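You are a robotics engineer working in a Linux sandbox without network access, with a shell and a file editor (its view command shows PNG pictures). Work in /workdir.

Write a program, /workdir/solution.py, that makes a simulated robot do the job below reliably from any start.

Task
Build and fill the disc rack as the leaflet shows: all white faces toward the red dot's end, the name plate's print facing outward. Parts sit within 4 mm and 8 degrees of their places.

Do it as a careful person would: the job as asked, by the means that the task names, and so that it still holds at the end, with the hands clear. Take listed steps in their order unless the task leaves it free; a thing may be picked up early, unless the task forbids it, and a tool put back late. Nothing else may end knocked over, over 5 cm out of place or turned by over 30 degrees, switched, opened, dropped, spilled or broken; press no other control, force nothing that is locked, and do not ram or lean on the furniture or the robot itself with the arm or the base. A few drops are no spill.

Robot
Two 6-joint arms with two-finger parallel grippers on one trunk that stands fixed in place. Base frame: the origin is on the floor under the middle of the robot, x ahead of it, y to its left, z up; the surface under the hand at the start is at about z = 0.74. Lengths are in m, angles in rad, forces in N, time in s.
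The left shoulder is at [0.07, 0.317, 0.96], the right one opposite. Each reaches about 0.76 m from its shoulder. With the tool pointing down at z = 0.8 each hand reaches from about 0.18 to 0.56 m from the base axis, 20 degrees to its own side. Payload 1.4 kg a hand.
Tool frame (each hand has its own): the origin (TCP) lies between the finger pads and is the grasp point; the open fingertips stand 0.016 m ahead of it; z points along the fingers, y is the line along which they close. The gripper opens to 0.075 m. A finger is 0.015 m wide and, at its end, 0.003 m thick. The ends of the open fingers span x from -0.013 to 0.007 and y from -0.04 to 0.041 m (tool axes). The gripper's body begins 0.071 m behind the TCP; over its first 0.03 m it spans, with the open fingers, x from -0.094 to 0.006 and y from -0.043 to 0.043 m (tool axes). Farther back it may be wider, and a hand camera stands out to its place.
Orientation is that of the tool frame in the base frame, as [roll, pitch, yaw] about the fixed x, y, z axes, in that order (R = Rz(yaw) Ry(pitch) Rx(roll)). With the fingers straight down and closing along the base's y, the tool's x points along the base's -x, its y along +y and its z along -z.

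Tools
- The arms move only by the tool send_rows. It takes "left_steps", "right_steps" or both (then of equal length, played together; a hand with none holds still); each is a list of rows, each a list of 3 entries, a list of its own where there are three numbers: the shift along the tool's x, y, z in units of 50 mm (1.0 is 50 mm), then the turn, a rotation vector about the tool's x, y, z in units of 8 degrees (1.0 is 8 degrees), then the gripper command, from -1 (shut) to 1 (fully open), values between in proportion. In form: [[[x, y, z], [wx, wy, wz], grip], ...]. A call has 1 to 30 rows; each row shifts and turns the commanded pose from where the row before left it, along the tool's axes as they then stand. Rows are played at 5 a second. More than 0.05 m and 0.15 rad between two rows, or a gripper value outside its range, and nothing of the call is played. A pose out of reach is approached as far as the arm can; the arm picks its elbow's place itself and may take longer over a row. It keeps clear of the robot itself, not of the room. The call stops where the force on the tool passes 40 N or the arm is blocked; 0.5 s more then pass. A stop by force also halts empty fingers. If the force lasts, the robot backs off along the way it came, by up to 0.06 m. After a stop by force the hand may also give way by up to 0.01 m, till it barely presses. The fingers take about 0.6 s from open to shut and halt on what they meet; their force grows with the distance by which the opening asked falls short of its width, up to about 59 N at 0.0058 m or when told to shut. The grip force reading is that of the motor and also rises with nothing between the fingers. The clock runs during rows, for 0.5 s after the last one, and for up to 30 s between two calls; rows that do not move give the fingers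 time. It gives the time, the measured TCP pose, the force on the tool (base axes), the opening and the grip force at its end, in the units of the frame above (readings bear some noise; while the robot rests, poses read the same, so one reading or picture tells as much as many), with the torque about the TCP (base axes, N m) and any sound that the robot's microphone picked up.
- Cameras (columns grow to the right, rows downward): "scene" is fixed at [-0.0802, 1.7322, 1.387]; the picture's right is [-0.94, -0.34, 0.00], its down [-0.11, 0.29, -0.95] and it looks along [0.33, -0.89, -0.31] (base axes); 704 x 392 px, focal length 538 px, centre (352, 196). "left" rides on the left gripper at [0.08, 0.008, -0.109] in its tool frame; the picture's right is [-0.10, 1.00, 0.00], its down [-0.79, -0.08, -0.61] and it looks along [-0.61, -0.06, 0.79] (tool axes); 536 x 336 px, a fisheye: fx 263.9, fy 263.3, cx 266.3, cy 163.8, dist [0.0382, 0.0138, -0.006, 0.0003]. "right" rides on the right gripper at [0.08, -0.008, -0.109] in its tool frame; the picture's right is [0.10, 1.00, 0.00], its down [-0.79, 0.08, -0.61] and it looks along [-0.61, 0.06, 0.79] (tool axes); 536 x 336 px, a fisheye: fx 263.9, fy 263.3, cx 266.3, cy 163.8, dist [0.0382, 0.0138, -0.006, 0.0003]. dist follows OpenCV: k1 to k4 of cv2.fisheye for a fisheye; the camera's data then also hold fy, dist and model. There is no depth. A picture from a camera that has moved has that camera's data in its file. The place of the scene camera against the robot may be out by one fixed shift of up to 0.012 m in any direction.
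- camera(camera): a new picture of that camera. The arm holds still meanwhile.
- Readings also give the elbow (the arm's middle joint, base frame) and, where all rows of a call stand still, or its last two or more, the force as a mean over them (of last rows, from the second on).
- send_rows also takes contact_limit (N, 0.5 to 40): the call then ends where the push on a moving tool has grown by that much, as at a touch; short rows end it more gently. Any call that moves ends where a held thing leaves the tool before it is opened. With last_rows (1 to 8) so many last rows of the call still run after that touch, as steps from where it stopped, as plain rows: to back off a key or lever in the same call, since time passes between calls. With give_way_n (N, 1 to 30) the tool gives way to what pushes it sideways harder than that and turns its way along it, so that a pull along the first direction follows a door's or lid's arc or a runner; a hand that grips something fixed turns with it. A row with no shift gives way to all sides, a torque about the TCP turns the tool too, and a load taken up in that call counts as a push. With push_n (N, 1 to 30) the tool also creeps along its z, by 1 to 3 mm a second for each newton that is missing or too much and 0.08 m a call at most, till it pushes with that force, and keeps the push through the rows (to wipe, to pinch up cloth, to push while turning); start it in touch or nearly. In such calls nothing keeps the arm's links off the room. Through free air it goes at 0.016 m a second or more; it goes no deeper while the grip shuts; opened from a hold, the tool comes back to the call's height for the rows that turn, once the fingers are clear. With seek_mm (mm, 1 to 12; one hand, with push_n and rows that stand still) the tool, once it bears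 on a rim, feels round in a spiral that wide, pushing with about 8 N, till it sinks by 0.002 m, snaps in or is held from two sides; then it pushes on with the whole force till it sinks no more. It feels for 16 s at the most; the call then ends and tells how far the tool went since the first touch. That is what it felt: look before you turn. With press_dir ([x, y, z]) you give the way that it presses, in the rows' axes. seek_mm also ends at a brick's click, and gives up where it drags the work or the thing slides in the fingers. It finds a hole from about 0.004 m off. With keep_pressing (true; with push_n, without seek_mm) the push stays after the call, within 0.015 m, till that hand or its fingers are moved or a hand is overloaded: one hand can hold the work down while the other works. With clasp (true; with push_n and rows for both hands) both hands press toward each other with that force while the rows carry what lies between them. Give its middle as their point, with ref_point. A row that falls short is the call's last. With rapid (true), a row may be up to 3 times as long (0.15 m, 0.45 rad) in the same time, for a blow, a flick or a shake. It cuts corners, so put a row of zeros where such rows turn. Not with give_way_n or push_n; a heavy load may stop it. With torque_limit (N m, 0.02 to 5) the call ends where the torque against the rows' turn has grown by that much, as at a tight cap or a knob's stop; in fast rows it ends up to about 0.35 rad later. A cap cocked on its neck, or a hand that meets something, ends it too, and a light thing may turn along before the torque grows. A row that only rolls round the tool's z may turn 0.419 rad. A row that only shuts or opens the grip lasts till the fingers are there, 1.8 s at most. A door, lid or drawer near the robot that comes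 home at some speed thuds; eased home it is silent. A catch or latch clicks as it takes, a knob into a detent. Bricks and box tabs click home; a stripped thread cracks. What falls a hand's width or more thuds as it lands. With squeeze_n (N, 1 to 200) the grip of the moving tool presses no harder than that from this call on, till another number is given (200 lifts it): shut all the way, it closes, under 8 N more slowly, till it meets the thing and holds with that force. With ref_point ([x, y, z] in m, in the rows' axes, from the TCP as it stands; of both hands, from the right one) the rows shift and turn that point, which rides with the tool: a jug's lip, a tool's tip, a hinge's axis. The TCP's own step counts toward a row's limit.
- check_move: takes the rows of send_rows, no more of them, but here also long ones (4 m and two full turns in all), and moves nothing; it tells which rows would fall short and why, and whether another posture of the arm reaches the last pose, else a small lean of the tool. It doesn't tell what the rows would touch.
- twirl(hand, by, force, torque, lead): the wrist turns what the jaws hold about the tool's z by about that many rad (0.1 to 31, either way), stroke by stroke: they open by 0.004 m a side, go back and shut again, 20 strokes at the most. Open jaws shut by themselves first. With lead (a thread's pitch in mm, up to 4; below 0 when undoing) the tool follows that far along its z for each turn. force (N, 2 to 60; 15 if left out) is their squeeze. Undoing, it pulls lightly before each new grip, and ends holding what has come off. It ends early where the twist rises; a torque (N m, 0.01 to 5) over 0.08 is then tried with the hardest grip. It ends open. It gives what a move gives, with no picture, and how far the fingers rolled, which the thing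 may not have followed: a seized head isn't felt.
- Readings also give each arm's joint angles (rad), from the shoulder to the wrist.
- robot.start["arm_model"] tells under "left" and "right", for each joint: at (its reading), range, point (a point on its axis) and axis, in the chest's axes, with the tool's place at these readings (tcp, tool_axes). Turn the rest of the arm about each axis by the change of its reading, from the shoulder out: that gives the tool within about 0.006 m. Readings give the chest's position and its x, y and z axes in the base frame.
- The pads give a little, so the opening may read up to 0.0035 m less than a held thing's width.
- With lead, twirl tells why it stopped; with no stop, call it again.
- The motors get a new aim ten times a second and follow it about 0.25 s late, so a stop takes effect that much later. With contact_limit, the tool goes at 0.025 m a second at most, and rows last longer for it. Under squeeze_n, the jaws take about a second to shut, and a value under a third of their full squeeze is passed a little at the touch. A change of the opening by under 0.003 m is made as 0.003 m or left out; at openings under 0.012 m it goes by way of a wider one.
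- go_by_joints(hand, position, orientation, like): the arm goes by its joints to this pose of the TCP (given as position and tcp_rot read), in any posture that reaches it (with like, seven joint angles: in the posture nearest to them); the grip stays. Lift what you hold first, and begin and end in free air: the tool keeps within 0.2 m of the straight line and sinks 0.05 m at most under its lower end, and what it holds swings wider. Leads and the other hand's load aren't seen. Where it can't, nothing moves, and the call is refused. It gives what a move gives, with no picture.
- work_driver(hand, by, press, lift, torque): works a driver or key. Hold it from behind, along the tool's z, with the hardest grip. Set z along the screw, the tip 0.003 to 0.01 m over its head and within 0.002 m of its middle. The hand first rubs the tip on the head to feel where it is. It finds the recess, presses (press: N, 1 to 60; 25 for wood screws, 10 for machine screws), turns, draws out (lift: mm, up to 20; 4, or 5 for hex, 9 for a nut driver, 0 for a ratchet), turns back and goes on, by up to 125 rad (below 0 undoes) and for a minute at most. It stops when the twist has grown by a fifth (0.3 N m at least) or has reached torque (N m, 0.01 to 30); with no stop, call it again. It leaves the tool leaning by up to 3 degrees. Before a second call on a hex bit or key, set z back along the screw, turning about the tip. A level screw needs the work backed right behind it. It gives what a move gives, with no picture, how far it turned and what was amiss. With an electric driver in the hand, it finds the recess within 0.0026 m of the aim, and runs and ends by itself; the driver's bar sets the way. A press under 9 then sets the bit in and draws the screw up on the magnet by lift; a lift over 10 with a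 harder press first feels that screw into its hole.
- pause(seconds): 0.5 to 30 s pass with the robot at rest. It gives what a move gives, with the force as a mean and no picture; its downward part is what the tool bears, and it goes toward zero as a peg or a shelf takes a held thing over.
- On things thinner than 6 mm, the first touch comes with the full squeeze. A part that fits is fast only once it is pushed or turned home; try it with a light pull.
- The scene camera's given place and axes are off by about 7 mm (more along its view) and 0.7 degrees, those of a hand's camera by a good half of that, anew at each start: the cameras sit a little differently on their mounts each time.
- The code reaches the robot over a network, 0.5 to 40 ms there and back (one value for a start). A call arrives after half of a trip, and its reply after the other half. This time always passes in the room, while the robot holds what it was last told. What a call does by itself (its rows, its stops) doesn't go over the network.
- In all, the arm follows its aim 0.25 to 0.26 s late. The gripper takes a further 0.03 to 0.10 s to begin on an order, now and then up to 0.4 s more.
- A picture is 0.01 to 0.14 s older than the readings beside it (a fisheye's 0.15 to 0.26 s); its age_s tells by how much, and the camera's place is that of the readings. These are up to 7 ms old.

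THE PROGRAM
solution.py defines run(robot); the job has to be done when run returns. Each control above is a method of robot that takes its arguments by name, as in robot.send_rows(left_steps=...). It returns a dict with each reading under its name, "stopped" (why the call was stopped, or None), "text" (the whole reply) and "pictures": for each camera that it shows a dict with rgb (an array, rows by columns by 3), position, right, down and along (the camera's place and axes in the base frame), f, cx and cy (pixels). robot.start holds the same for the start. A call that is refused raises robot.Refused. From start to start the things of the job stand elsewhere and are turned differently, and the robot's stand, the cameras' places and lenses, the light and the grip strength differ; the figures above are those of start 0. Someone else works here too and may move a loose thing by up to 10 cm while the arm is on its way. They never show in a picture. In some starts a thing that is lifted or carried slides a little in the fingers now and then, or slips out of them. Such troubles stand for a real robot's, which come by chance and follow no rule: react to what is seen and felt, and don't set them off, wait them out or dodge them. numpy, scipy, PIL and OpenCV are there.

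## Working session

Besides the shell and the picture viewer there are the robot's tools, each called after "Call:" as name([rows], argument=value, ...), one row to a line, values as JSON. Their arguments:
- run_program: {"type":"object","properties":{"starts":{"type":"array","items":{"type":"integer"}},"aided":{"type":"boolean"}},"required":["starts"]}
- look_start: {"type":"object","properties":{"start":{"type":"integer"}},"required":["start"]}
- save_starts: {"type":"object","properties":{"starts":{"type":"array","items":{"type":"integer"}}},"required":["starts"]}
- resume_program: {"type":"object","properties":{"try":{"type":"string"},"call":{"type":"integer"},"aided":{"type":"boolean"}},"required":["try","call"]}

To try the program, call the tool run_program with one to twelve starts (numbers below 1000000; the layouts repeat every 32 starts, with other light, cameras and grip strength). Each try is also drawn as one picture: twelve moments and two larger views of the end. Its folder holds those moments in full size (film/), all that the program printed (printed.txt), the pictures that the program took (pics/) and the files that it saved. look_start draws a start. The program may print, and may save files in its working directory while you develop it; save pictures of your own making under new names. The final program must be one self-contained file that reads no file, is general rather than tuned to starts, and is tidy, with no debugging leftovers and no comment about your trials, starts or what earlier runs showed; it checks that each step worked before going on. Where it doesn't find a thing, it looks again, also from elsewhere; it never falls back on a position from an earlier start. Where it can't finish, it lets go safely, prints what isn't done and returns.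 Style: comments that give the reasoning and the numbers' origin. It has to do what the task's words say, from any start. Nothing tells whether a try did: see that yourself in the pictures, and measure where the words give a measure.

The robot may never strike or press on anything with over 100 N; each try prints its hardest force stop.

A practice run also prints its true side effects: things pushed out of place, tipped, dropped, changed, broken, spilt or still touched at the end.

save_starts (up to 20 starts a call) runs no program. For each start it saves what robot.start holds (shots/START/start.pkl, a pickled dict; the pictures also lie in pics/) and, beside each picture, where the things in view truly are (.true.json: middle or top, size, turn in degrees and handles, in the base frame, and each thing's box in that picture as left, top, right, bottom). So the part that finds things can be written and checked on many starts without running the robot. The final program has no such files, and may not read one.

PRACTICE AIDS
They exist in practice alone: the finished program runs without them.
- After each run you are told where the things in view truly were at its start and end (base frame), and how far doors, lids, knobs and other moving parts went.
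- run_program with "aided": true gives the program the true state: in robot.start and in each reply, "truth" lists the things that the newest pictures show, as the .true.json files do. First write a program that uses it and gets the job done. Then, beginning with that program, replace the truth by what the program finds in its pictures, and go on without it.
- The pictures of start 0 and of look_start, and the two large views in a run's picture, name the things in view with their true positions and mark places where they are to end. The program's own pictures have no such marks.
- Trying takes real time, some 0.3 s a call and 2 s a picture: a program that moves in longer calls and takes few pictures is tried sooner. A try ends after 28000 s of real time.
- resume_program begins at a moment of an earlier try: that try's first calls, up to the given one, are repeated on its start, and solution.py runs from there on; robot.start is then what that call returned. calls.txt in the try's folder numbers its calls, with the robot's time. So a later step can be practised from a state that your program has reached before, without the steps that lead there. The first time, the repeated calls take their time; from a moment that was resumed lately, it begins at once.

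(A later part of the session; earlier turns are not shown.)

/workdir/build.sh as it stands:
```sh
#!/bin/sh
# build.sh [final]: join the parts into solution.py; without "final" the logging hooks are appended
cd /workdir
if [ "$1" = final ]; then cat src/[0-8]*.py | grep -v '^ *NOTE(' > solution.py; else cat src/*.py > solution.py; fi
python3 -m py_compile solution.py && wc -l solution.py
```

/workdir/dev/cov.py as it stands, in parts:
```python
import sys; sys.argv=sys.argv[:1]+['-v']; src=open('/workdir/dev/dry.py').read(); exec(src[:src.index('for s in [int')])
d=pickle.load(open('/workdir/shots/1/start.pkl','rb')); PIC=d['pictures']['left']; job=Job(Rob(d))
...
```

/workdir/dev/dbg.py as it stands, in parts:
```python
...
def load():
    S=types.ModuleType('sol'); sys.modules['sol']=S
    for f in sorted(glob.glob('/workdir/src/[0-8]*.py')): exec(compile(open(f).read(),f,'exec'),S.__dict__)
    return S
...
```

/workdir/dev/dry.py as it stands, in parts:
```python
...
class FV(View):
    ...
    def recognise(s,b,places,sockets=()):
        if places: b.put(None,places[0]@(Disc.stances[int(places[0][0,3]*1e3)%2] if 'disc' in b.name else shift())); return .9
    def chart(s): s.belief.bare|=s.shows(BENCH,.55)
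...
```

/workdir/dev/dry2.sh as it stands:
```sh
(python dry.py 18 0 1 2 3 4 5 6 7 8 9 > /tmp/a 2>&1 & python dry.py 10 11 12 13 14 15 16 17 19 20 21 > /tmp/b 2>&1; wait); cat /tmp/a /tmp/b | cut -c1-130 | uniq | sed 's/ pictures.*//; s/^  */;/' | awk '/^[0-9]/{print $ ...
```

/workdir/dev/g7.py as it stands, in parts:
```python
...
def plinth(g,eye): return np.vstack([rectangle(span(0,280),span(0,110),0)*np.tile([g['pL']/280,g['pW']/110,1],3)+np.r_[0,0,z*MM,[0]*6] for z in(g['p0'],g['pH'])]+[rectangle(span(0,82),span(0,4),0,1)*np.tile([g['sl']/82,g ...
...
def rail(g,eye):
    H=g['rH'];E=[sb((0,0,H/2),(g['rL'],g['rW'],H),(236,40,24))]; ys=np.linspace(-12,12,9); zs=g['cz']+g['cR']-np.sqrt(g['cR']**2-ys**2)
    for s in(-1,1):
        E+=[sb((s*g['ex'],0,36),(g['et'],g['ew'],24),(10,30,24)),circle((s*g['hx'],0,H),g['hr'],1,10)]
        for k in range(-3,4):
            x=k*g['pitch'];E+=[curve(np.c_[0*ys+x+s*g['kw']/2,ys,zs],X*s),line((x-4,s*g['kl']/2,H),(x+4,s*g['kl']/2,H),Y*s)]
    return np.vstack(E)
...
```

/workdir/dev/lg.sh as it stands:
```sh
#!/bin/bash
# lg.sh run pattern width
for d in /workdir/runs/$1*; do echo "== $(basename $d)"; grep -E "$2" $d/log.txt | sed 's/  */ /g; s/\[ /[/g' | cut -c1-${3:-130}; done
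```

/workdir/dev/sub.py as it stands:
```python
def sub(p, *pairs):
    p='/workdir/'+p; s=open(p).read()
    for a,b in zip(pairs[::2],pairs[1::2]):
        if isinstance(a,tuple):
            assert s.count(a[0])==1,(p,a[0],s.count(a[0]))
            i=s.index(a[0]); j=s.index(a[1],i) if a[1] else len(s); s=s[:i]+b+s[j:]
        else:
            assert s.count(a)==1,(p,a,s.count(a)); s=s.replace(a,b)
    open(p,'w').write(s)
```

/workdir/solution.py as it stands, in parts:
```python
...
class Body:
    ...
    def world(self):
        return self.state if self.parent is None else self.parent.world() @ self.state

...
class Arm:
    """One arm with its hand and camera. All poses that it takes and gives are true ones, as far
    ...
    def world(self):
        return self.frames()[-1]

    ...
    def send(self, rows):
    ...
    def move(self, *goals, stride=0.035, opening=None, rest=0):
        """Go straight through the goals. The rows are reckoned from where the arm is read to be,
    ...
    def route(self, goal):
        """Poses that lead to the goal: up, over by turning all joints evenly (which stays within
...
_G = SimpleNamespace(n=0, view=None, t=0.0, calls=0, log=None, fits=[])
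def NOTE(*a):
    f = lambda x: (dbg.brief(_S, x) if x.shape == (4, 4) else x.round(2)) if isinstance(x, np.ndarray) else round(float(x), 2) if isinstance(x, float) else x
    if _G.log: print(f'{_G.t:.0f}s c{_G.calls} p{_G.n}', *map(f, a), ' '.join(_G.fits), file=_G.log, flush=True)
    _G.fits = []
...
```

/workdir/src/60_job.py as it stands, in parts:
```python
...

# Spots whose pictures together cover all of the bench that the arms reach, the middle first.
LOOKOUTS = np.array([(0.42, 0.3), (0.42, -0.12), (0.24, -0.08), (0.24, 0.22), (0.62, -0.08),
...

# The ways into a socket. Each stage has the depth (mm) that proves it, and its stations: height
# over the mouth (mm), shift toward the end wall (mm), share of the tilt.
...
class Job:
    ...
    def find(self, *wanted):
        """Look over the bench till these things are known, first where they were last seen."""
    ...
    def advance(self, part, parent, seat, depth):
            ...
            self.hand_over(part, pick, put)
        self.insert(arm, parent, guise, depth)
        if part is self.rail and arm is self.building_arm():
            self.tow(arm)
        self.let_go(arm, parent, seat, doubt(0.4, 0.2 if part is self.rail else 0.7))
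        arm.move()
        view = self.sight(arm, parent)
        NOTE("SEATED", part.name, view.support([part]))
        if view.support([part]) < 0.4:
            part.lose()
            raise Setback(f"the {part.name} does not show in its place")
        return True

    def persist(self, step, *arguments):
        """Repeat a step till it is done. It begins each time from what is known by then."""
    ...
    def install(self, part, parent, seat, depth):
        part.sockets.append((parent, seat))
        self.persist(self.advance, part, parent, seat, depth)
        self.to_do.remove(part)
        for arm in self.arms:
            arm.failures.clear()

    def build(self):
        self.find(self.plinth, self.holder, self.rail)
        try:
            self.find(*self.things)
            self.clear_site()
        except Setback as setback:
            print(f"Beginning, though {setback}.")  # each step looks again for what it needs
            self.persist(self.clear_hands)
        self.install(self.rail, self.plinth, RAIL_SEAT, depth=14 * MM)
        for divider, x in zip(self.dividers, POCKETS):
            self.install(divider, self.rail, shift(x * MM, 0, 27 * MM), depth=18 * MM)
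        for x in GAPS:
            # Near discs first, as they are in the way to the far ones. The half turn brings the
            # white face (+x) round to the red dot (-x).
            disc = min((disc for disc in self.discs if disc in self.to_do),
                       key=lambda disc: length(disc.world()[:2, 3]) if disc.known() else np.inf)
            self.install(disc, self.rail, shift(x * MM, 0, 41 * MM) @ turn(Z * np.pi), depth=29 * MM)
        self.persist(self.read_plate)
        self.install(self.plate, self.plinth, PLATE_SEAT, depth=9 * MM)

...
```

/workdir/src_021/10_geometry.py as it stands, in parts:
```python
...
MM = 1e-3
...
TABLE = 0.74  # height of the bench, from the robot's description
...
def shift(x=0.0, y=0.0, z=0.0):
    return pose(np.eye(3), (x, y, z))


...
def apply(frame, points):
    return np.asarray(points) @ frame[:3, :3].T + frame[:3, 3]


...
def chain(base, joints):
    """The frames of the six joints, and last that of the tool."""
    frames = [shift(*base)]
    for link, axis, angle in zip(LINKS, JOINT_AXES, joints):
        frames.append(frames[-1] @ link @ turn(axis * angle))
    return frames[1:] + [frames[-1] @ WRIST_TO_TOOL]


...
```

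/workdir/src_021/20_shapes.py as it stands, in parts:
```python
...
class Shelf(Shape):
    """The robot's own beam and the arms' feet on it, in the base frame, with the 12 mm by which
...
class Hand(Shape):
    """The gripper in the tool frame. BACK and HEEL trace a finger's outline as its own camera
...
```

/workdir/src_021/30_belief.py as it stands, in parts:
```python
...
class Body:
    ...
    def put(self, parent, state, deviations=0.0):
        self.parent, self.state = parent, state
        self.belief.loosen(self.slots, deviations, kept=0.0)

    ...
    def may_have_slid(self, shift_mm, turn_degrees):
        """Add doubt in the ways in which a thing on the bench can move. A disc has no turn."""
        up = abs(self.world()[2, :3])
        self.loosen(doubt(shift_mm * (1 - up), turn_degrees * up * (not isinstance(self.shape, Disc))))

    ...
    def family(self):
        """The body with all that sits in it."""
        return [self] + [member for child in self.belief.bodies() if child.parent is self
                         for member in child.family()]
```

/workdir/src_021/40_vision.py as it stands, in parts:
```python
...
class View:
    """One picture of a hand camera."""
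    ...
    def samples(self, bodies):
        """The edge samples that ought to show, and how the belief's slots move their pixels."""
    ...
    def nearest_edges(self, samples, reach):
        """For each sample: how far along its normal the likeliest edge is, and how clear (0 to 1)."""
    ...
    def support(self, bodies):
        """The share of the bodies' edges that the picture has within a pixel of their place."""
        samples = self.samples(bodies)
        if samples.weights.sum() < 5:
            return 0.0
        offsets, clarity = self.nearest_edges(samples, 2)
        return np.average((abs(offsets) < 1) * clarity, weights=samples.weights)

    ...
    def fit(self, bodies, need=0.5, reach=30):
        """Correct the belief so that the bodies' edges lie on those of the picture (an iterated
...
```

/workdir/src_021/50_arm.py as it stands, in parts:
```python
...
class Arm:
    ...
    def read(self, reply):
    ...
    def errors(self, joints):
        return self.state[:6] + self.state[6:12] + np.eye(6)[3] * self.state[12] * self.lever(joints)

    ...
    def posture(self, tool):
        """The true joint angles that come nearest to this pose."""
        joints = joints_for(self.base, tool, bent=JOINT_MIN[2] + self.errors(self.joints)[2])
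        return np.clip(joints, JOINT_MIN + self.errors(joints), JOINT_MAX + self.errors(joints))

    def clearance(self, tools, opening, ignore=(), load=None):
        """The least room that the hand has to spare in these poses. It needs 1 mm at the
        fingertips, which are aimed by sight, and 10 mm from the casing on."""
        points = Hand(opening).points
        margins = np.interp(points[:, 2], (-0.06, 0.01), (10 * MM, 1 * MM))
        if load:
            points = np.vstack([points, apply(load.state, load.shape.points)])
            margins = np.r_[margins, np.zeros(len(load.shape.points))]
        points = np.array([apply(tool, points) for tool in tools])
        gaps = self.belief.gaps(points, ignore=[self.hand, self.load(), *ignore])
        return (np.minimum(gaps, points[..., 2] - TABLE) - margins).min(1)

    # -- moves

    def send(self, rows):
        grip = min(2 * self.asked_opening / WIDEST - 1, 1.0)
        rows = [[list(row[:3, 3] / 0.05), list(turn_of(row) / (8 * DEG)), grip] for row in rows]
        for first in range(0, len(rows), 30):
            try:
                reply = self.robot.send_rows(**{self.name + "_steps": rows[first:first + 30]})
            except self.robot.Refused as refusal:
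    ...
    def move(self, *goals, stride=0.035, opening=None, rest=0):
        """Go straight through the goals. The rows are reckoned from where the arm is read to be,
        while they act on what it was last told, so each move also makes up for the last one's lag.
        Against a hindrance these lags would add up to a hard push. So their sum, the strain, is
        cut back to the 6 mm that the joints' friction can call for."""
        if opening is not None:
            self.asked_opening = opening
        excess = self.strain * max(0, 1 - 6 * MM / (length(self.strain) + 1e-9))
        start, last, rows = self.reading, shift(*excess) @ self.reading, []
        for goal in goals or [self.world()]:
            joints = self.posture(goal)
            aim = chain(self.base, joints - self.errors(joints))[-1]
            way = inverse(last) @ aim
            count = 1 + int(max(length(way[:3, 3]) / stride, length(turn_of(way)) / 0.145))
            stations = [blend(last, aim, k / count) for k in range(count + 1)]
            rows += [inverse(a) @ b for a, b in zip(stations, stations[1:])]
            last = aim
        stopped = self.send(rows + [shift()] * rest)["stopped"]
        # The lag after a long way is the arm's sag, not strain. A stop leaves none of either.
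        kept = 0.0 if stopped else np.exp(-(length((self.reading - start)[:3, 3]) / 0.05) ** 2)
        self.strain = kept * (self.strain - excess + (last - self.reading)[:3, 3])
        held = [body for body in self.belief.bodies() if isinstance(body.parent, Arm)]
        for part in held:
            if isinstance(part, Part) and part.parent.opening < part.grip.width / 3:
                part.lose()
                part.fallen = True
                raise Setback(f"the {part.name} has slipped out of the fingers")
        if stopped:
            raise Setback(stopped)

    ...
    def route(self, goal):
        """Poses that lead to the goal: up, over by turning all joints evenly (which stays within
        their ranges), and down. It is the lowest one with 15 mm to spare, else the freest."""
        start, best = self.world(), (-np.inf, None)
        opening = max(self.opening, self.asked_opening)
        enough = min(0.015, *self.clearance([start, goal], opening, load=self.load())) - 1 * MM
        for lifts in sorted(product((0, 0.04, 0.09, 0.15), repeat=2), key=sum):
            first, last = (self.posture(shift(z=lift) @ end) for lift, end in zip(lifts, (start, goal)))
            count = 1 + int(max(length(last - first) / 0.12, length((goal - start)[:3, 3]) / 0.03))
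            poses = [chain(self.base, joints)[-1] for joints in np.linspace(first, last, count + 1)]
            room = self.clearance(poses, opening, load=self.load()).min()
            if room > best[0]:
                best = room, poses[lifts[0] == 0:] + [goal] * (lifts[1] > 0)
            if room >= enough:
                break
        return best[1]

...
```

View /workdir/v/m.png

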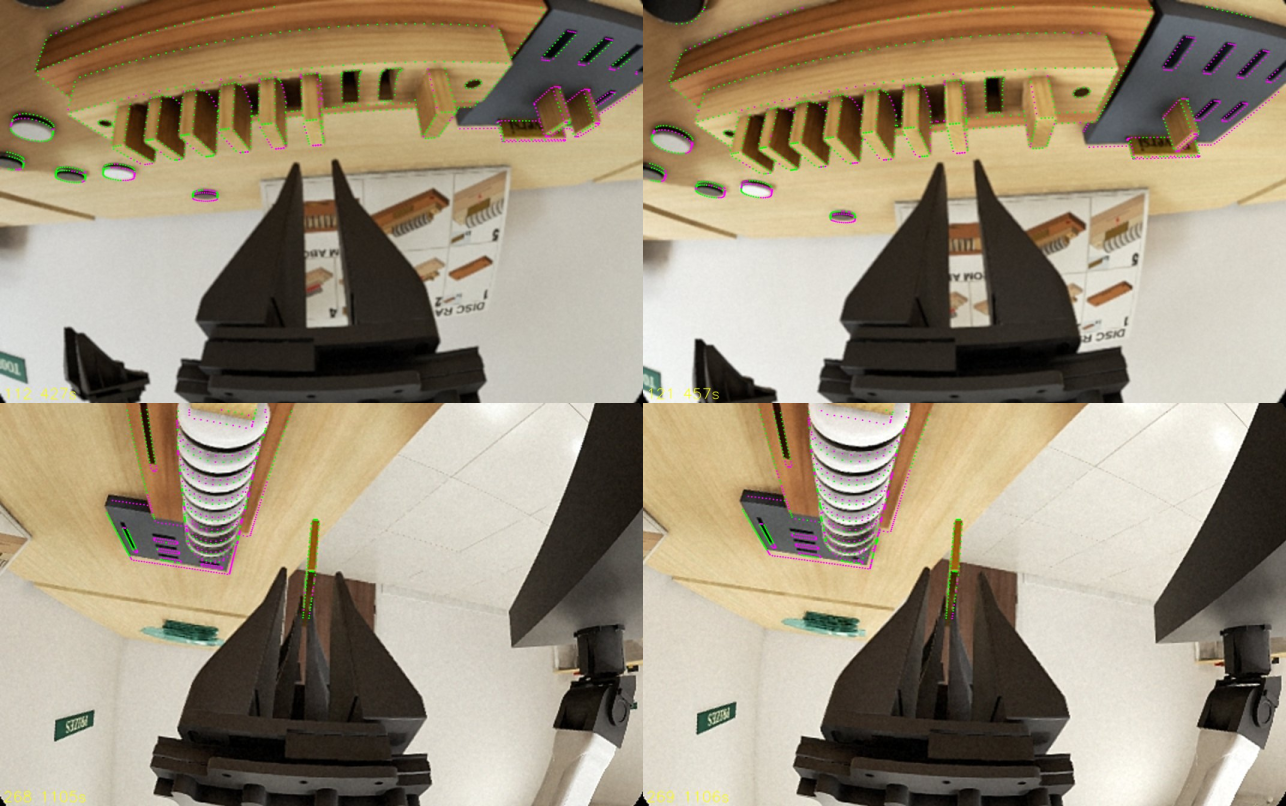

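```bash
cd /workdir/dev && f(){ sed 's/  */ /g; s/\[ /[/g' ../runs/021_start$1/$4.txt | awk -v a=$2 -v b=$3 '$1+0>=a && $1+0<=b' | cut -c1-150; }; f 72 100 118 moves; f 72 90 135 log; f 77 105 172 moves; grep -l "left the tool" ../runs/*/log.txt ../runs/*/printed.txt
```

```text
102.5 c44 right 5 {} [294.5 -409.5 971.1] [-25.5 7.5 85. 88.4 -1.2 -1.3] [3.3 -0.2 -0.4] 15.4
106.3 c45 left 16 {} [322.6 165.7 825.9] [-21. 10.7 116.3 43. -2.8 -63.4] [-1.1 1.1 2.7] 33.6
107.2 c46 left 2 {} [321.5 166.7 822.6] [-21.1 11.1 116.6 42.7 -3.1 -63.9] [1.4 0.3 0.9] 33.6
108.9 c48 left 4 {} [317.6 165.3 792.1] [-21.4 15.6 120. 34.8 -2.9 -64.7] [0.1 1.3 1.7] 33.6
109.8 c49 left 2 {} [318.3 165.3 791.3] [-21.3 16. 119.8 34.9 -2.7 -64.6] [-2.5 1.7 1.3] 33.6
111.0 c51 left 2 {} [317.9 166.1 778.5] [-21.1 18.2 120.9 31.5 -2.7 -64.6] [-0.2 -0.5 2.3] 33.6
112.1 c53 left 1 {} [316.9 166.9 773.9] [-20.8 18.7 121.8 29.6 -2.1 -64. ] [0.2 0.4 2.3] 33.6
113.2 c54 left 3 {} [317. 167. 773.7] [-20.6 18.8 121.8 29.6 -2. -64. ] [2.4 -1.7 4.1] 30.1
114.6 c55 left 4 {} [314.6 167.5 811.4] [-20.7 12. 119. 39.8 -1.9 -63.9] [1.2 -0.1 -3.3] 30.1
116.3 c56 left 18 {} [380.5 144.3 831.4] [-20.7 22.3 99. 48.2 -1.4 -55.6] [-0.8 1.4 0.2] 0.0
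107s c47 p15 aim rail [3.5 1.9 -2.3 0.2 0.6 -0.3] rai:0.84
110s c50 p16 aim rail [-0.1 0.8 -1.2 0.3 0.1 0.1] rai:0.85
111s c52 p17 aim rail [0.1 0.6 1.3 0.2 0.1 0.1] rai:0.83
116s c56 p17 STOPPED stopped in row 4 (left hand): the held thing left the tool; the commanded pose is now the measured one 
116s c56 p17 SETBACK the rail has slipped out of the fingers 
121s c59 p18 stock 0 discs lost lef:0.96 pli:0.99 hol:0.82 rai:0.86 rai:0.97 rai:0.77 rai:0.91 rai:0.00 dis:0.93 dis:0.83 dis:0.66 dis:0.68 dis:0.00 d
121s c59 p18 PLAN rail left 0.38 left 0.18 5 5 
128s c62 p19 aim rail [-0.5 1.6 -1.6 -0.1 0.1 -0.1] rai:0.86
130s c64 p20 aim rail [2.2 1.3 0.8 -0.2 0. 0.3] rai:0.83
132s c67 p21 aim rail [1. -0.3 -0.3 0.1 -0.1 0.3] rai:0.82
134s c70 p22 aim rail [-0.7 -0.3 -0.1 0.1 -0. -0.2] rai:0.83
105.1 c63 right 3 {} [422.6 -94.9 782.9] [28.7 27. 118. -8.1 -2.4 -1.2] [1.1 -0.6 -4.1] 49.5
110.1 c64 right 19 {} [288.2 -394.2 975.2] [-23.9 7. 85.2 91.1 -3.1 -3.1] [-0.1 -0.4 -1.5] 49.5
113.1 c65 left 12 {} [438.3 156.9 818. ] [-21.6 37.5 77.5 57.6 6.4 34.2] [-3.5 1.7 0.1] 34.3
114.0 c66 left 2 {} [439. 157.7 815.9] [-21.5 37.9 77.4 57.5 6.3 34.6] [-5.4 1.8 1.2] 34.3
115.7 c68 left 4 {} [441.2 157.3 785.5] [-21.4 41.4 79.1 52.2 6.3 34.5] [0.5 0.3 1.5] 34.3
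116.7 c69 left 2 {} [440.2 158.9 783.1] [-21.3 41.4 79.7 51.5 6.3 34.3] [0.7 -1.4 0.4] 34.3
118.5 c71 left 2 {} [440.5 160.3 769.1] [-21.1 42.6 81.3 48.3 6.3 34.3] [0. -0.8 1.9] 34.3
119.4 c72 left 2 {} [440.6 159. 767.8] [-21.2 43.2 80.5 48.9 6.4 34.3] [-4. 1.8 0.9] 34.3
121.3 c74 left 2 {} [438.6 158.4 767.7] [-21.3 43.1 80.8 49. 6.5 34.4] [3.9 -1.2 -2.3] 34.3
122.9 c76 left 1 {} [438.6 157.5 766.9] [-21.4 43.1 81. 48.5 6.5 34.4] [0.1 0.6 -1. ] 34.3
124.2 c77 left 3 {} [438.5 157.3 767.1] [-21.5 42.8 81.3 48.2 6.5 34.5] [4. -0.2 0.3] 30.0
125.6 c78 left 4 {} [438. 158.4 803.4] [-21.3 38.6 79.3 54.5 6.6 34.6] [0.1 -0.1 -3. ] 30.0
128.6 c79 left 11 {} [414. 284.9 941. ] [-1.6 34.7 55.7 95.5 1.3 -2.2] [0.1 -0.8 -3.4] 30.0
129.5 c80 left 2 {} [414.7 285. 942. ] [-1.5 34.6 55.5 95.5 1.3 -2.2] [-2.3 0.4 -2.7] 30.0
132.5 c82 left 8 {} [299.3 395.7 977.1] [21.5 7.2 83.9 89.7 -0.2 0.9] [3.3 1.5 -0.5] 30.0
135.4 c83 right 11 {} [383.4 -136. 949.9] [25.4 34. 54.2 95. -3.5 -1. ] [1.5 1.9 1.2] 15.5
136.4 c84 right 2 {} [382.9 -136.1 949.5] [25.4 33.9 54.3 95. -3.5 -1. ] [1.4 -0.7 1.6] 15.5
139.2 c86 right 7 {} [235.3 -75.5 937.1] [50.1 25.5 73.1 94.8 -3.2 0. ] [1.5 1.1 -0.6] 15.5
140.1 c87 right 2 {} [234.4 -75.5 936.7] [50.3 25.4 73.3 94.7 -3.2 0.1] [3. 2.3 0.6] 15.5
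144.1 c89 right 13 {} [287. -396.9 974. ] [-24.5 6.8 85.6 90.6 -3. -3.3] [3. -1.2 0.6] 15.5
146.5 c90 left 9 {} [279.6 188.9 926.4] [-26.2 23.9 81. 95.4 0.3 -2.5] [-4.3 2.3 -1.5] 30.0
147.4 c91 left 2 {} [279.7 189. 926.4] [-26.1 23.8 81.1 95.3 0.3 -2.5] [-4.4 1.8 -1.1] 30.0
152.1 c93 left 12 {} [423.2 73.9 806.3] [-29.9 43.9 69.2 63.5 -7.8 -59.7] [-5.1 3.4 -0.4] 30.0
153.3 c94 left 3 {} [428.7 71.2 782.3] [-30. 46.4 70.6 58.4 -8.2 -60.3] [1.9 -0.9 -1.5] 30.0
154.6 c95 left 4 {} [429.3 71.5 767.5] [-29.9 48. 71.5 55.8 -8.3 -60.3] [-2.2 0.7 1.1] 30.0
155.6 c96 left 2 {} [429.3 71.5 767.2] [-30. 48. 71.6 55.7 -8.4 -60.3] [0.9 -0.4 0.1] 31.8
156.7 c97 left 3 {} [429. 72.6 798.5] [-29.8 44.6 69.8 60.9 -8.4 -60.3] [2.2 -0.9 -2.4] 34.8
159.2 c98 left 8 {} [432.7 72.2 814. ] [-40.3 35.3 86.7 42.2 -36.5 -65. ] [3.5 -3.2 -0.9] 34.8
160.2 c99 left 2 {} [433.5 73.2 813.5] [-40.1 35. 87.5 41.1 -36.7 -65.2] [1.4 -2.2 -1.5] 34.8
162.3 c101 left 4 {} [434.9 73.3 785.4] [-40. 38.4 89.4 35.3 -36.7 -65.6] [-0.3 -0.6 2.1] 34.8
163.3 c102 left 2 {} [434.3 74.4 781.6] [-39.8 39. 89.2 35.5 -36.4 -65.6] [-1.9 2.7 1.1] 34.8
165.1 c104 left 3 {} [433.3 75. 766.3] [-39.8 41.3 89.3 33.9 -36.3 -65.7] [-2.2 1.7 2.2] 34.8
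166.7 c106 left 1 {} [433.8 73.5 762.9] [-39.8 41.7 89.6 32.6 -36. -65.5] [1.4 -2.6 0.6] 34.8
168.1 c107 left 3 {} [433.6 73.7 762.5] [-39.8 41.7 89.5 32.8 -36. -65.6] [-1.3 1. 1.8] 30.2
170.2 c108 left 4 {} [434.2 73. 800.6] [-39.7 36.8 87.6 39.7 -35.5 -65.5] [0.5 0.3 -0.5] 0.0
../runs/016_start12/log.txt
../runs/021_start72/log.txt
../runs/021_start77/log.txt
```

```bash
cd /workdir/dev && cat > t8.py <<'EOF'
from dbg import *
import re
S=load(); from sol import *
R={}
for run in sorted(glob.glob('/workdir/runs/021_*')):
    for m in re.finditer(r' p(\d+) SEATED (divider|disc) no. (\d)',open(run+'/log.txt').read()):
        arm,pic=pickle.load(open(f'{run}/ov/{int(m[1]):03d}.pkl','rb')); job=arm.belief.job
        v=View(arm.camera,pic); job.plinth.may_have_slid(.7,.2); v.fit(job.plinth.family())
        p=next(b for b in job.things if b.name==f'{m[2]} no. {m[3]}'); st=p.state
        def ev():
            s=v.samples(job.rail.family()); o,c=v.nearest_edges(s,2); return (((abs(o)<1)*c-.5)*s.weights).sum()
        t=v.support([p]); e1=ev(); p.state=None; e0=ev(); p.state=shift(z=.008)@st; up=v.support([p]); p.state=st
        q=next((b for b in (job.dividers if m[2]=='divider' else job.discs) if b.parent is not job.rail),None)
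        f=ef=np.nan
        if q: q.put(job.rail,shift(.0195)@st); f=v.support([q]); ef=ev()-e1
        R.setdefault(m[2],[]).append((t,f,up,e1-e0,ef))
for k,a in R.items(): print(k); print(np.nanquantile(a,[0,.05,.5,.95,1],axis=0).round(2))
EOF
python t8.py
```

```text
divider
[[  0.44   0.05   0.2    0.49 -24.86]
 [  0.68   0.08   0.39  10.88 -23.3 ]
 [  0.79   0.14   0.5   17.01 -19.99]
 [  0.92   0.25   0.6   23.77 -14.82]
 [  0.95   0.36   0.66  24.59 -10.48]]
disc
[[  0.52   0.06   0.18   3.69 -26.59]
 [  0.66   0.14   0.24  12.71 -22.48]
 [  0.82   0.23   0.49  20.94 -16.64]
 [  0.96   0.39   0.63  29.73  -6.79]
 [  0.99   0.59   0.68  32.2    4.93]]
```

```bash
cd /workdir/dev && python - <<'EOF'
from sub import sub
sub('src/60_job.py', 'view.support([part]) < 0.4:', 'view.support([part]) < 0.3:  # pale wood on pale wood shows under half of its edges')
sub('src/50_arm.py', ('    def clearance(', '    # -- moves'), '''    def reading_for(self, tool):
        """The pose that the robot will report when the tool is truly in this one."""
        joints = self.posture(tool)
        return chain(self.base, joints - self.errors(joints))[-1]

    def clearance(self, tools, opening, ignore=(), load=None):
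        """The least room that the hand has to spare in these poses. It needs 1 mm at the
        fingertips, which are aimed by sight, and 10 mm from the casing on."""
        points = hand = Hand(opening).points
        margins = np.interp(points[:, 2], (-0.06, 0.01), (10 * MM, 1 * MM))
        if load:
            points = np.vstack([points, apply(load.state, load.shape.points)])
            margins = np.r_[margins, np.zeros(len(load.shape.points))]
        points = np.array([apply(tool, points) for tool in tools])
        gaps = self.belief.gaps(points, ignore=[self.hand, self.load(), *ignore])
        room = (np.minimum(gaps, points[..., 2] - TABLE) - margins).min(1)
        # The robot halts the hand before its shelf by the readings, which may be 2 cm out.
        for index in np.flatnonzero(points[..., 0].min(1) < 0.22):
            as_read = apply(self.reading_for(tools[index]), hand)
            room[index] = min(room[index], Shelf().gaps(as_read).min() - 4 * MM)
        return room

''',
'''            joints = self.posture(goal)
            aim = chain(self.base, joints - self.errors(joints))[-1]
''', '''            aim = self.reading_for(goal)
''',
'''their ranges), and down. It is the lowest one with 15 mm to spare, else the freest."""''',
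'''their ranges), and down. It is the lowest one with 15 mm to spare, else the freest.
        Beside the shelf the way up has to slant forward."""''',
'''        for lifts in sorted(product((0, 0.04, 0.09, 0.15), repeat=2), key=sum):
            first, last = (self.posture(shift(z=lift) @ end) for lift, end in zip(lifts, (start, goal)))
''', '''        for up, lifts in product((Z, Z + X / 2), sorted(product((0, 0.04, 0.09, 0.15), repeat=2), key=sum)):
            first, last = (self.posture(shift(*up * lift) @ end) for lift, end in zip(lifts, (start, goal)))
''')
EOF
cd .. && ./build.sh && cd dev && sh dry2.sh
```

```text
1803 solution.py
18 458s 131Beginning, though no picture shows the disc no. 8.;PLAN disc no. 2 left 0.15 right 0.91 5 0;PLAN disc no. 6 left 0.25 right 0.88 13 0;DRAG disc no. 7 [ 0.21 -0.36];RELAY disc no. 7 right 0.25;PLAN disc no. 7 left 0.1 right 1.65 5 2Trying again, as the place of the disc no. 8 is out of reach.Giving up, as the place of the disc no. 8 is out of reach.Not put in: disc no. 1, disc no. 3, disc no. 4, disc no. 5, disc no. 8, name plate.
0 603s 182;RELAY rail left 0.34
1 629s 189
2 629s 186
3 638s 186;PULL [ 0.   -0.04];DRAG disc no. 8 [0.7 0. ]
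4 632s 187;PULL [ 0.  -0.1];DRAG disc no. 8 [0.7  0.01]
5 634s 190
6 644s 187;RELAY rail left 0.55;RELAY disc no. 3 left 0.26
7 604s 181;PLAN name plate left 2.15 left 0.42 21 21
8 642s 189;PULL [-0.   -0.06];DRAG disc no. 7 [ 0.75 -0.23]
9 660s 191;RELAY rail left 2.59;DRAG disc no. 7 [ 0.18 -0.04];route right  clear -0.011 slack 0.49 [ 0.302 -0.401  0.976] [ 0.173 -0.067  0.806];DRAG disc no. 7 [ 0.2  -0.01];route left  clear -0.004 slack 0.58 [0.302 0.401 0.976] [ 0.184 -0.027  0.808];PLAN disc no. 8 right 1.94 left 0.1 10 0
10 692s 196;RELAY rail left 0.4;RELAY disc no. 8 left 0.93
11 644s 191;RELAY disc no. 8 left 2.44;PULL [ 0.   -0.04];RELAY disc no. 7 left 0.68;route left disc no. 7 clear -0.002 slack 0.60 [0.649 0.034 0.797] [0.314 0.007 0.797]
12 634s 186
13 680s 193;RELAY disc no. 2 left 0.11;RELAY disc no. 8 right 0.68;RELAY rail left 0.21;PULL [ 0.06 -0.18]
14 622s 184;RELAY rail left 0.46
15 646s 190
16 650s 193;RELAY rail left 0.47
17 703s 199;RELAY rail left 0.43;DRAG disc no. 6 [ 0.21 -0.05];route left  clear -0.003 slack 0.43 [0.49  0.057 0.854] [ 0.187 -0.063  0.808];RELAY disc no. 8 left 0.86
19 593s 181;PULL [0.  0.1];PLAN disc no. 8 left 0.12 right 0.33 12 1;route left  clear -0.002 slack 0.94 [0.448 0.161 0.854] [ 0.26  -0.142  0.808]
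20 639s 187;PULL [ 0.  -0.1];DRAG disc no. 8 [ 0.73 -0.08]
21 638s 187
```

```bash
cd /workdir/dev && python - <<'EOF'
import pickle, numpy as np
KD=pickle.load(open('discs.pkl','rb')); print(np.round(KD[18],3).tolist())
EOF
./lg.sh 021_start50 'stock|RELAY|PULL|DRAG|PLAN (disc|rail)' 70 | head -50
```

```text
[[0.441, -0.149], [0.264, -0.026], [0.362, -0.341], [0.478, -0.328], [0.523, -0.412], [0.253, -0.231], [0.206, -0.358], [0.295, -0.387]]
== 021_start50
6s c4 p3 stock 8 discs lost lef:0.94 rig:0.91 lef:0.96 pli:0.94 pli:0.
12s c7 p4 stock 8 discs lost lef:0.92 pli:0.96 hol:0.69 rai:0.84 dis:0
19s c11 p5 stock 7 discs lost rig:0.90 pli:0.96 hol:0.83 rai:0.90 dis:
25s c14 p6 stock 6 discs lost rig:0.97 pli:0.98 hol:0.00 rai:0.86 dis:
32s c18 p7 stock 6 discs lost lef:0.97 pli:0.00 hol:0.00 rai:0.86 dis:
40s c22 p8 stock 6 discs lost rig:0.97 pli:0.94 hol:0.79 rai:0.77 dis:
48s c26 p9 stock 6 discs lost lef:0.96 pli:0.00 hol:0.78 rai:0.00 dis:
53s c29 p10 stock 6 discs lost lef:0.96 pli:0.95 hol:0.72 rai:0.89 dis
60s c33 p11 stock 3 discs lost rig:0.92 pli:0.93 hol:0.89 rai:0.80 dis
67s c37 p12 stock 2 discs lost lef:0.94 pli:0.88 hol:0.69 rai:0.91 dis
73s c40 p13 stock 2 discs lost lef:0.97 pli:0.00 hol:0.77 rai:0.00 dis
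78s c44 p14 stock 0 discs lost rig:0.93 pli:0.86 hol:0.79 rai:0.78 dis
78s c44 p14 RELAY disc no. 1 right 0.11 
110s c60 p17 RELAY disc no. 4 right 0.12 
131s c76 p20 RELAY rail left 0.15 
157s c94 p23 PLAN rail left 0.92 left 0.95 13 13 
181s c116 p31 PULL [-0.12 0.2 ] 
494s c409 p134 PLAN disc no. 2 right 0.22 left 0.16 11 1 
556s c455 p148 PLAN disc no. 1 right 0.11 left 0.15 5 1 
611s c495 p160 PLAN disc no. 6 right 0.33 left 0.14 5 1 
664s c535 p172 PLAN disc no. 4 right 0.11 left 0.14 5 1 
721s c577 p185 DRAG disc no. 7 [0.21 -0.36] 
741s c588 p188 stock 0 discs lost rig:0.90 pli:0.86 hol:0.89 dis:1.00 
741s c588 p188 DRAG disc no. 7 [0.21 -0.32] 
759s c598 p191 stock 0 discs lost rig:0.97 pli:0.85 hol:0.94 dis:0.93 
759s c598 p191 DRAG disc no. 7 [0.21 -0.28] 
777s c608 p194 stock 0 discs lost rig:0.97 pli:0.90 hol:0.98 dis:1.00 
777s c608 p194 DRAG disc no. 7 [0.22 -0.24] 
794s c618 p197 stock 0 discs lost rig:0.93 pli:0.95 hol:0.00 dis:0.89 
794s c618 p197 DRAG disc no. 7 [0.23 -0.2 ] 
821s c630 p200 stock 0 discs lost rig:0.97 pli:0.98 hol:0.00 dis:0.91 
821s c630 p200 PLAN disc no. 7 right 0.3 left 0.15 12 1 
879s c674 p214 PLAN disc no. 8 right 0.25 left 0.16 12 1 
949s c722 p229 PLAN disc no. 3 right 0.11 left 0.16 5 1 
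1004s c764 p242 PLAN disc no. 5 right 0.12 left 0.17 12 1 
1064s c808 p256 stock 0 discs lost lef:0.97 pli:0.99 hol:0.78
```

```bash
cd /workdir/dev && cat cov.py; python - <<'EOF'
from sub import sub
sub('dev/dry.py', "if places: b.put(", "if places and V: print('     found',b.name,places[0][:2,3])\n        if places: b.put(")
EOF
python dry.py -v 18 | cut -c1-120 | head -14
```

```text
import sys; sys.argv=sys.argv[:1]+['-v']; src=open('/workdir/dev/dry.py').read(); exec(src[:src.index('for s in [int')])
d=pickle.load(open('/workdir/shots/1/start.pkl','rb')); PIC=d['pictures']['left']; job=Job(Rob(d))
xs=np.arange(.8,.12,-.04); ys=np.arange(.75,-.6,-.04); P=np.array([(x,y,.745) for x in xs for y in ys]); n=np.zeros(len(P),int); first=np.full(len(P),-1)
for k,s in enumerate(LOOKOUTS):
    v=job.overlook(np.array(s)); e=v.camera.world()[:3,3]; print(s,e,round(np.degrees(np.arccos(-v.camera.parent.world()[2,2]))),end='; ')
    ok=length(P-e)<.5
    for o in spokes(4)[:4]: ok&=v.shows(P+.02*o,job.belief.bodies())
    n+=ok; first[ok&(first<0)]=k
print()
for x,r,f in zip(xs,n.reshape(len(xs),-1),first.reshape(len(xs),-1)): print('%.2f'%x,''.join('.123456789abc'[i] for i in r),' ',''.join('0123456789abcdef.'[i] for i in f))
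     found holder [0.597 0.113]
     found rail [ 0.445 -0.042]
     found disc no. 1 [ 0.441 -0.149]
     found disc no. 2 [ 0.264 -0.026]
     found disc no. 3 [ 0.478 -0.328]
     found disc no. 4 [ 0.523 -0.412]
     found plinth [ 0.625 -0.082]
     found disc no. 5 [ 0.362 -0.341]
     found disc no. 6 [ 0.253 -0.231]
     found disc no. 7 [ 0.206 -0.358]
Beginning, though no picture shows the disc no. 8.
    PLAN rail left 0.94 left 0.95 13 13
    PLAN divider no. 1 left 1.04 left 1.08 30 30
    PLAN divider no. 2 left 1.14 left 1.07 15 15
```

```bash
cd /workdir/dev && sed -i 's/v.shows(P+.02\*o,job.belief.bodies())/v.shows(P+.022*o)/' cov.py && python cov.py
```

```text
Traceback (most recent call last):
  File "/workdir/dev/cov.py", line 5, in <module>
    v=job.overlook(np.array(s)); e=v.camera.world()[:3,3]; print(s,e,round(np.degrees(np.arccos(-v.camera.parent.world()[2,2]))),end='; ')
  File "/workdir/src/60_job.py", line 80, in overlook
    self.take_stock(view)
    ~~~~~~~~~~~~~~~^^^^^^
  File "/workdir/src/60_job.py", line 93, in take_stock
    view.recognise(thing, view.sightings(thing.shape), sockets)
                          ~~~~~~~~~~~~~~^^^^^^^^^^^^^
  File "<string>", line 29, in sightings
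NameError: name 'W' is not defined
```

```bash
cd /workdir/dev && sed -i "s/^d=pickle/W=dict(discs=[]); d=pickle/" cov.py && python cov.py
```

```text
[0.42 0.3 ] [0.346 0.3   1.06 ] 5; [ 0.42 -0.12] [ 0.327 -0.166  1.06 ] 0; [ 0.24 -0.08] [ 0.212 -0.115  1.06 ] 10; [0.24 0.22] [0.25  0.215 1.06 ] 20; [ 0.62 -0.08] [ 0.387 -0.171  1.06 ] 20; [0.42 0.55] [0.308 0.473 1.06 ] 5; [0.62 0.22] [0.414 0.249 1.06 ] 15; [ 0.4  -0.38] [ 0.328 -0.363  1.06 ] 5; [0.42 0.06] [0.333 0.118 1.06 ] 0; [0.22 0.46] [0.228 0.468 1.06 ] 20; [ 0.22 -0.35] [ 0.258 -0.362  1.06 ] 25; [ 0.62 -0.35] [ 0.413 -0.332  1.06 ] 15; [0.62 0.5 ] [0.385 0.416 1.06 ] 20; 
0.80 ............1.....................   ............6.....................
0.76 ........12211........11222...111..   ........c6666........44444...bbb..
0.72 ....1.12222221.1211.1122222211111.   ....c.c666666c.8666.444444444bbbb.
0.68 ...1113433223332232222334332221111   ...ccc505566666664444411111444bbbb
0.64 ..11134443443333342232344333321111   ..ccc0000555666640444411111114bbbb
0.60 .111334454554434543334444422221112   .ccc00000533556400044411111111bbb7
0.56 1111223355554334443545644432222122   cccc000000335550000022111111111b77
0.52 211222244444333544555554333111.112   5cc000000003550000002211111111.777
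0.48 22222233444344544455545553311.1111   55500000000300000000021111111.7777
0.44 2122233344433255443476555431111111   5500000000000000000001111117777777
0.40 1122233333333244433565555421111111   5500000000000000000001111227777777
0.36 1112232122223344233565544411111122   5550000333330000000001122277777777
0.32 111111112222221112356443321...1222   55555333333333111000022228a...a777
0.28 121....12222211122244444221.111111   555....9333333111111222288a.aaaaaa
0.24 221111.111211122222344432211111111   559999.9993333111112222388aaaaaaaa
0.20 2111111111..2233332334322111111111   5999999999..2211112222388aaaaaaaaa
0.16 11111111......12211111211...111111   99999999......31133333388...aaaaaa
```

```bash
cd /workdir/dev && python - <<'EOF'
from sub import sub
sub('src/60_job.py', ('# Spots whose pictures', '# The ways into a socket'), '''# Spots whose pictures together cover the bench that the arms reach, the middle first. A second
# round, 13 cm to the right, shows what the hand hid in the first.
LOOKOUTS = np.array([(x, y - aside) for aside in (0, 0.13) for x, y in [
    (0.42, 0.3), (0.42, -0.12), (0.24, -0.08), (0.24, 0.22), (0.62, -0.08), (0.42, 0.55), (0.4, -0.38),
    (0.62, 0.22), (0.42, 0.06), (0.22, -0.35), (0.62, -0.35), (0.22, 0.46), (0.62, 0.5)]])

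''',
('        try:\n            self.find(*self.things)', '        self.install(self.rail'), '''        for preparation in (lambda: self.find(*self.things), self.clear_site):
            try:
                preparation()
            except Setback as setback:
                print(f"Going on, though {setback}.")  # each step looks again for what it needs
                self.persist(self.clear_hands)
''')
EOF
cd .. && ./build.sh && cd dev && python cov.py | tail -17 | cut -c1-40; python dry.py 18 | cut -c1-100
```

```text
1804 solution.py
[0.42 0.3 ] [0.346 0.3   1.06 ] 5; [ 0.4
    RELAY disc no. 1 right 0.11
    RELAY disc no. 3 right 0.12
    RELAY rail left 0.15
    PULL [-0.12  0.2 ]
    DRAG disc no. 7 [ 0.21 -0.36]
    route right  clear -0.007 slack 0.57 [ 0.302 -0.401  0.976] [ 0.208 -0.387  0.808]
    DRAG disc no. 7 [ 0.22 -0.32]
    DRAG disc no. 7 [ 0.23 -0.28]
    PLAN name plate left 3.2 right 0.94 93 59
18 816s 220 pictures, cpu 43 /workdir/dev/cov.py:5: RuntimeWarning: invalid value encountered in arccos
  v=job.overlook(np.array(s)); e=v.camera.world()[:3,3]; print(s,e,round(np.degrees(np.arccos(-v.camera.parent.world()[2,2]))),end='; ')
Traceback (most recent call last):
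  File "/workdir/dev/cov.py", line 5, in <module>
    v=job.overlook(np.array(s)); e=v.camera.world()[:3,3]; print(s,e,round(np.degrees(np.arccos(-v.camera.parent.world()[2,2]))),end='; ')
                                                                     ~~~~~^^^^^^^^^^^^^^^^^^^^^^^^^^^^^^^^^^^^^^^^^^^^^^^^^^^^^^
ValueError: cannot convert float NaN to integer
```

```bash
cd /workdir/dev && sed -i "s/; print(s,e,round.*$/; a=v.camera.parent; c=a.clearance([a.world()],.015)[0]; c<.01 and print(s,c,a.slack(a.world()))/; s/'0123456789abcdef.'/'0123456789abcdefghijklmnopqrstuvw.'/; s/'.123456789abc'/'.123456789abcdefghijklm'/" cov.py && python cov.py
```

```text
0.80 ............1............11.......   ............7............hh.......
0.76 ......11122132211....11223122311..   ......ppc7777kkkk....44444hhhaaa..
0.72 ....112332455423422122323444333211   ....cpc777777ck8777h444444444aaaan
0.68 ...1224556557754454444567664665322   ...ccc505577777774444411111444aaaa
0.64 ..12245576787766575455677777765432   ..ccc0000555777740444411111114aaaa
0.60 .133445676788878988658878878865444   .ccc00000533557400044411111111aaa6
0.56 123343557788877898798ab88888876444   cccc000000335550000022111111111a66
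0.52 23344435556766679ba89ab75686554334   5cc000000003550000002211111111e666
0.48 333433456676789799a9989a9775545522   55500000000300000000021111111e6666
0.44 32444444567666aabba7ba9a9875555533   5500000000000000000001111116666666
0.40 2244454444456699a97999998754555543   5500000000000000000001111226666666
0.36 2334454332224678787998876733334443   5550000333330000000001122266666666
0.32 2333332232222545788996544432223333   555553333333331110000222289fff9666
0.28 2432111233223345777976553322332211   555iooob3333331111112222889f999999
0.24 2322221222322346666676653322222212   55bbbbobbb333311111222238899999999
0.20 2222222222113456775657644311122222   5bbbbbbbbboo2211112222388999999999
0.16 11222222111...245444334321..111222   bbbbbbbbooo...31133333388g..999999
```

```bash
cd /workdir && cat > exp/drop.py <<'EOF'

_travel = Arm.travel
def _t(self, goal, opening=None):
    part = self.load()
    if not hasattr(_G, 'rng'):
        _G.rng = np.random.default_rng(int(abs(self.robot.start['left_position'][0]) * 1e4))
        _G.drops = DROPS(_G.rng)
    if part and part.name in _G.drops:
        _G.drops.remove(part.name)
        way = self.route(goal); share = _G.rng.uniform(0.05, 1)
        self.move(*way[:1 + int(share * len(way))], stride=0.045)
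        NOTE('DROP', part.name, share, part.world())
        print('dropped', part.name, 'at', part.world()[:3, 3].round(2))
        self.asked_opening = self.opening + 0.01; self.send([shift()] * 2)
        self.move(opening=0, rest=3)
    _travel(self, goal, opening)
Arm.travel = _t
EOF
./build.sh && cat exp/drop.py >> solution.py && echo "DROPS = lambda r: ['name plate']" >> solution.py
```

```text
1804 solution.py
```

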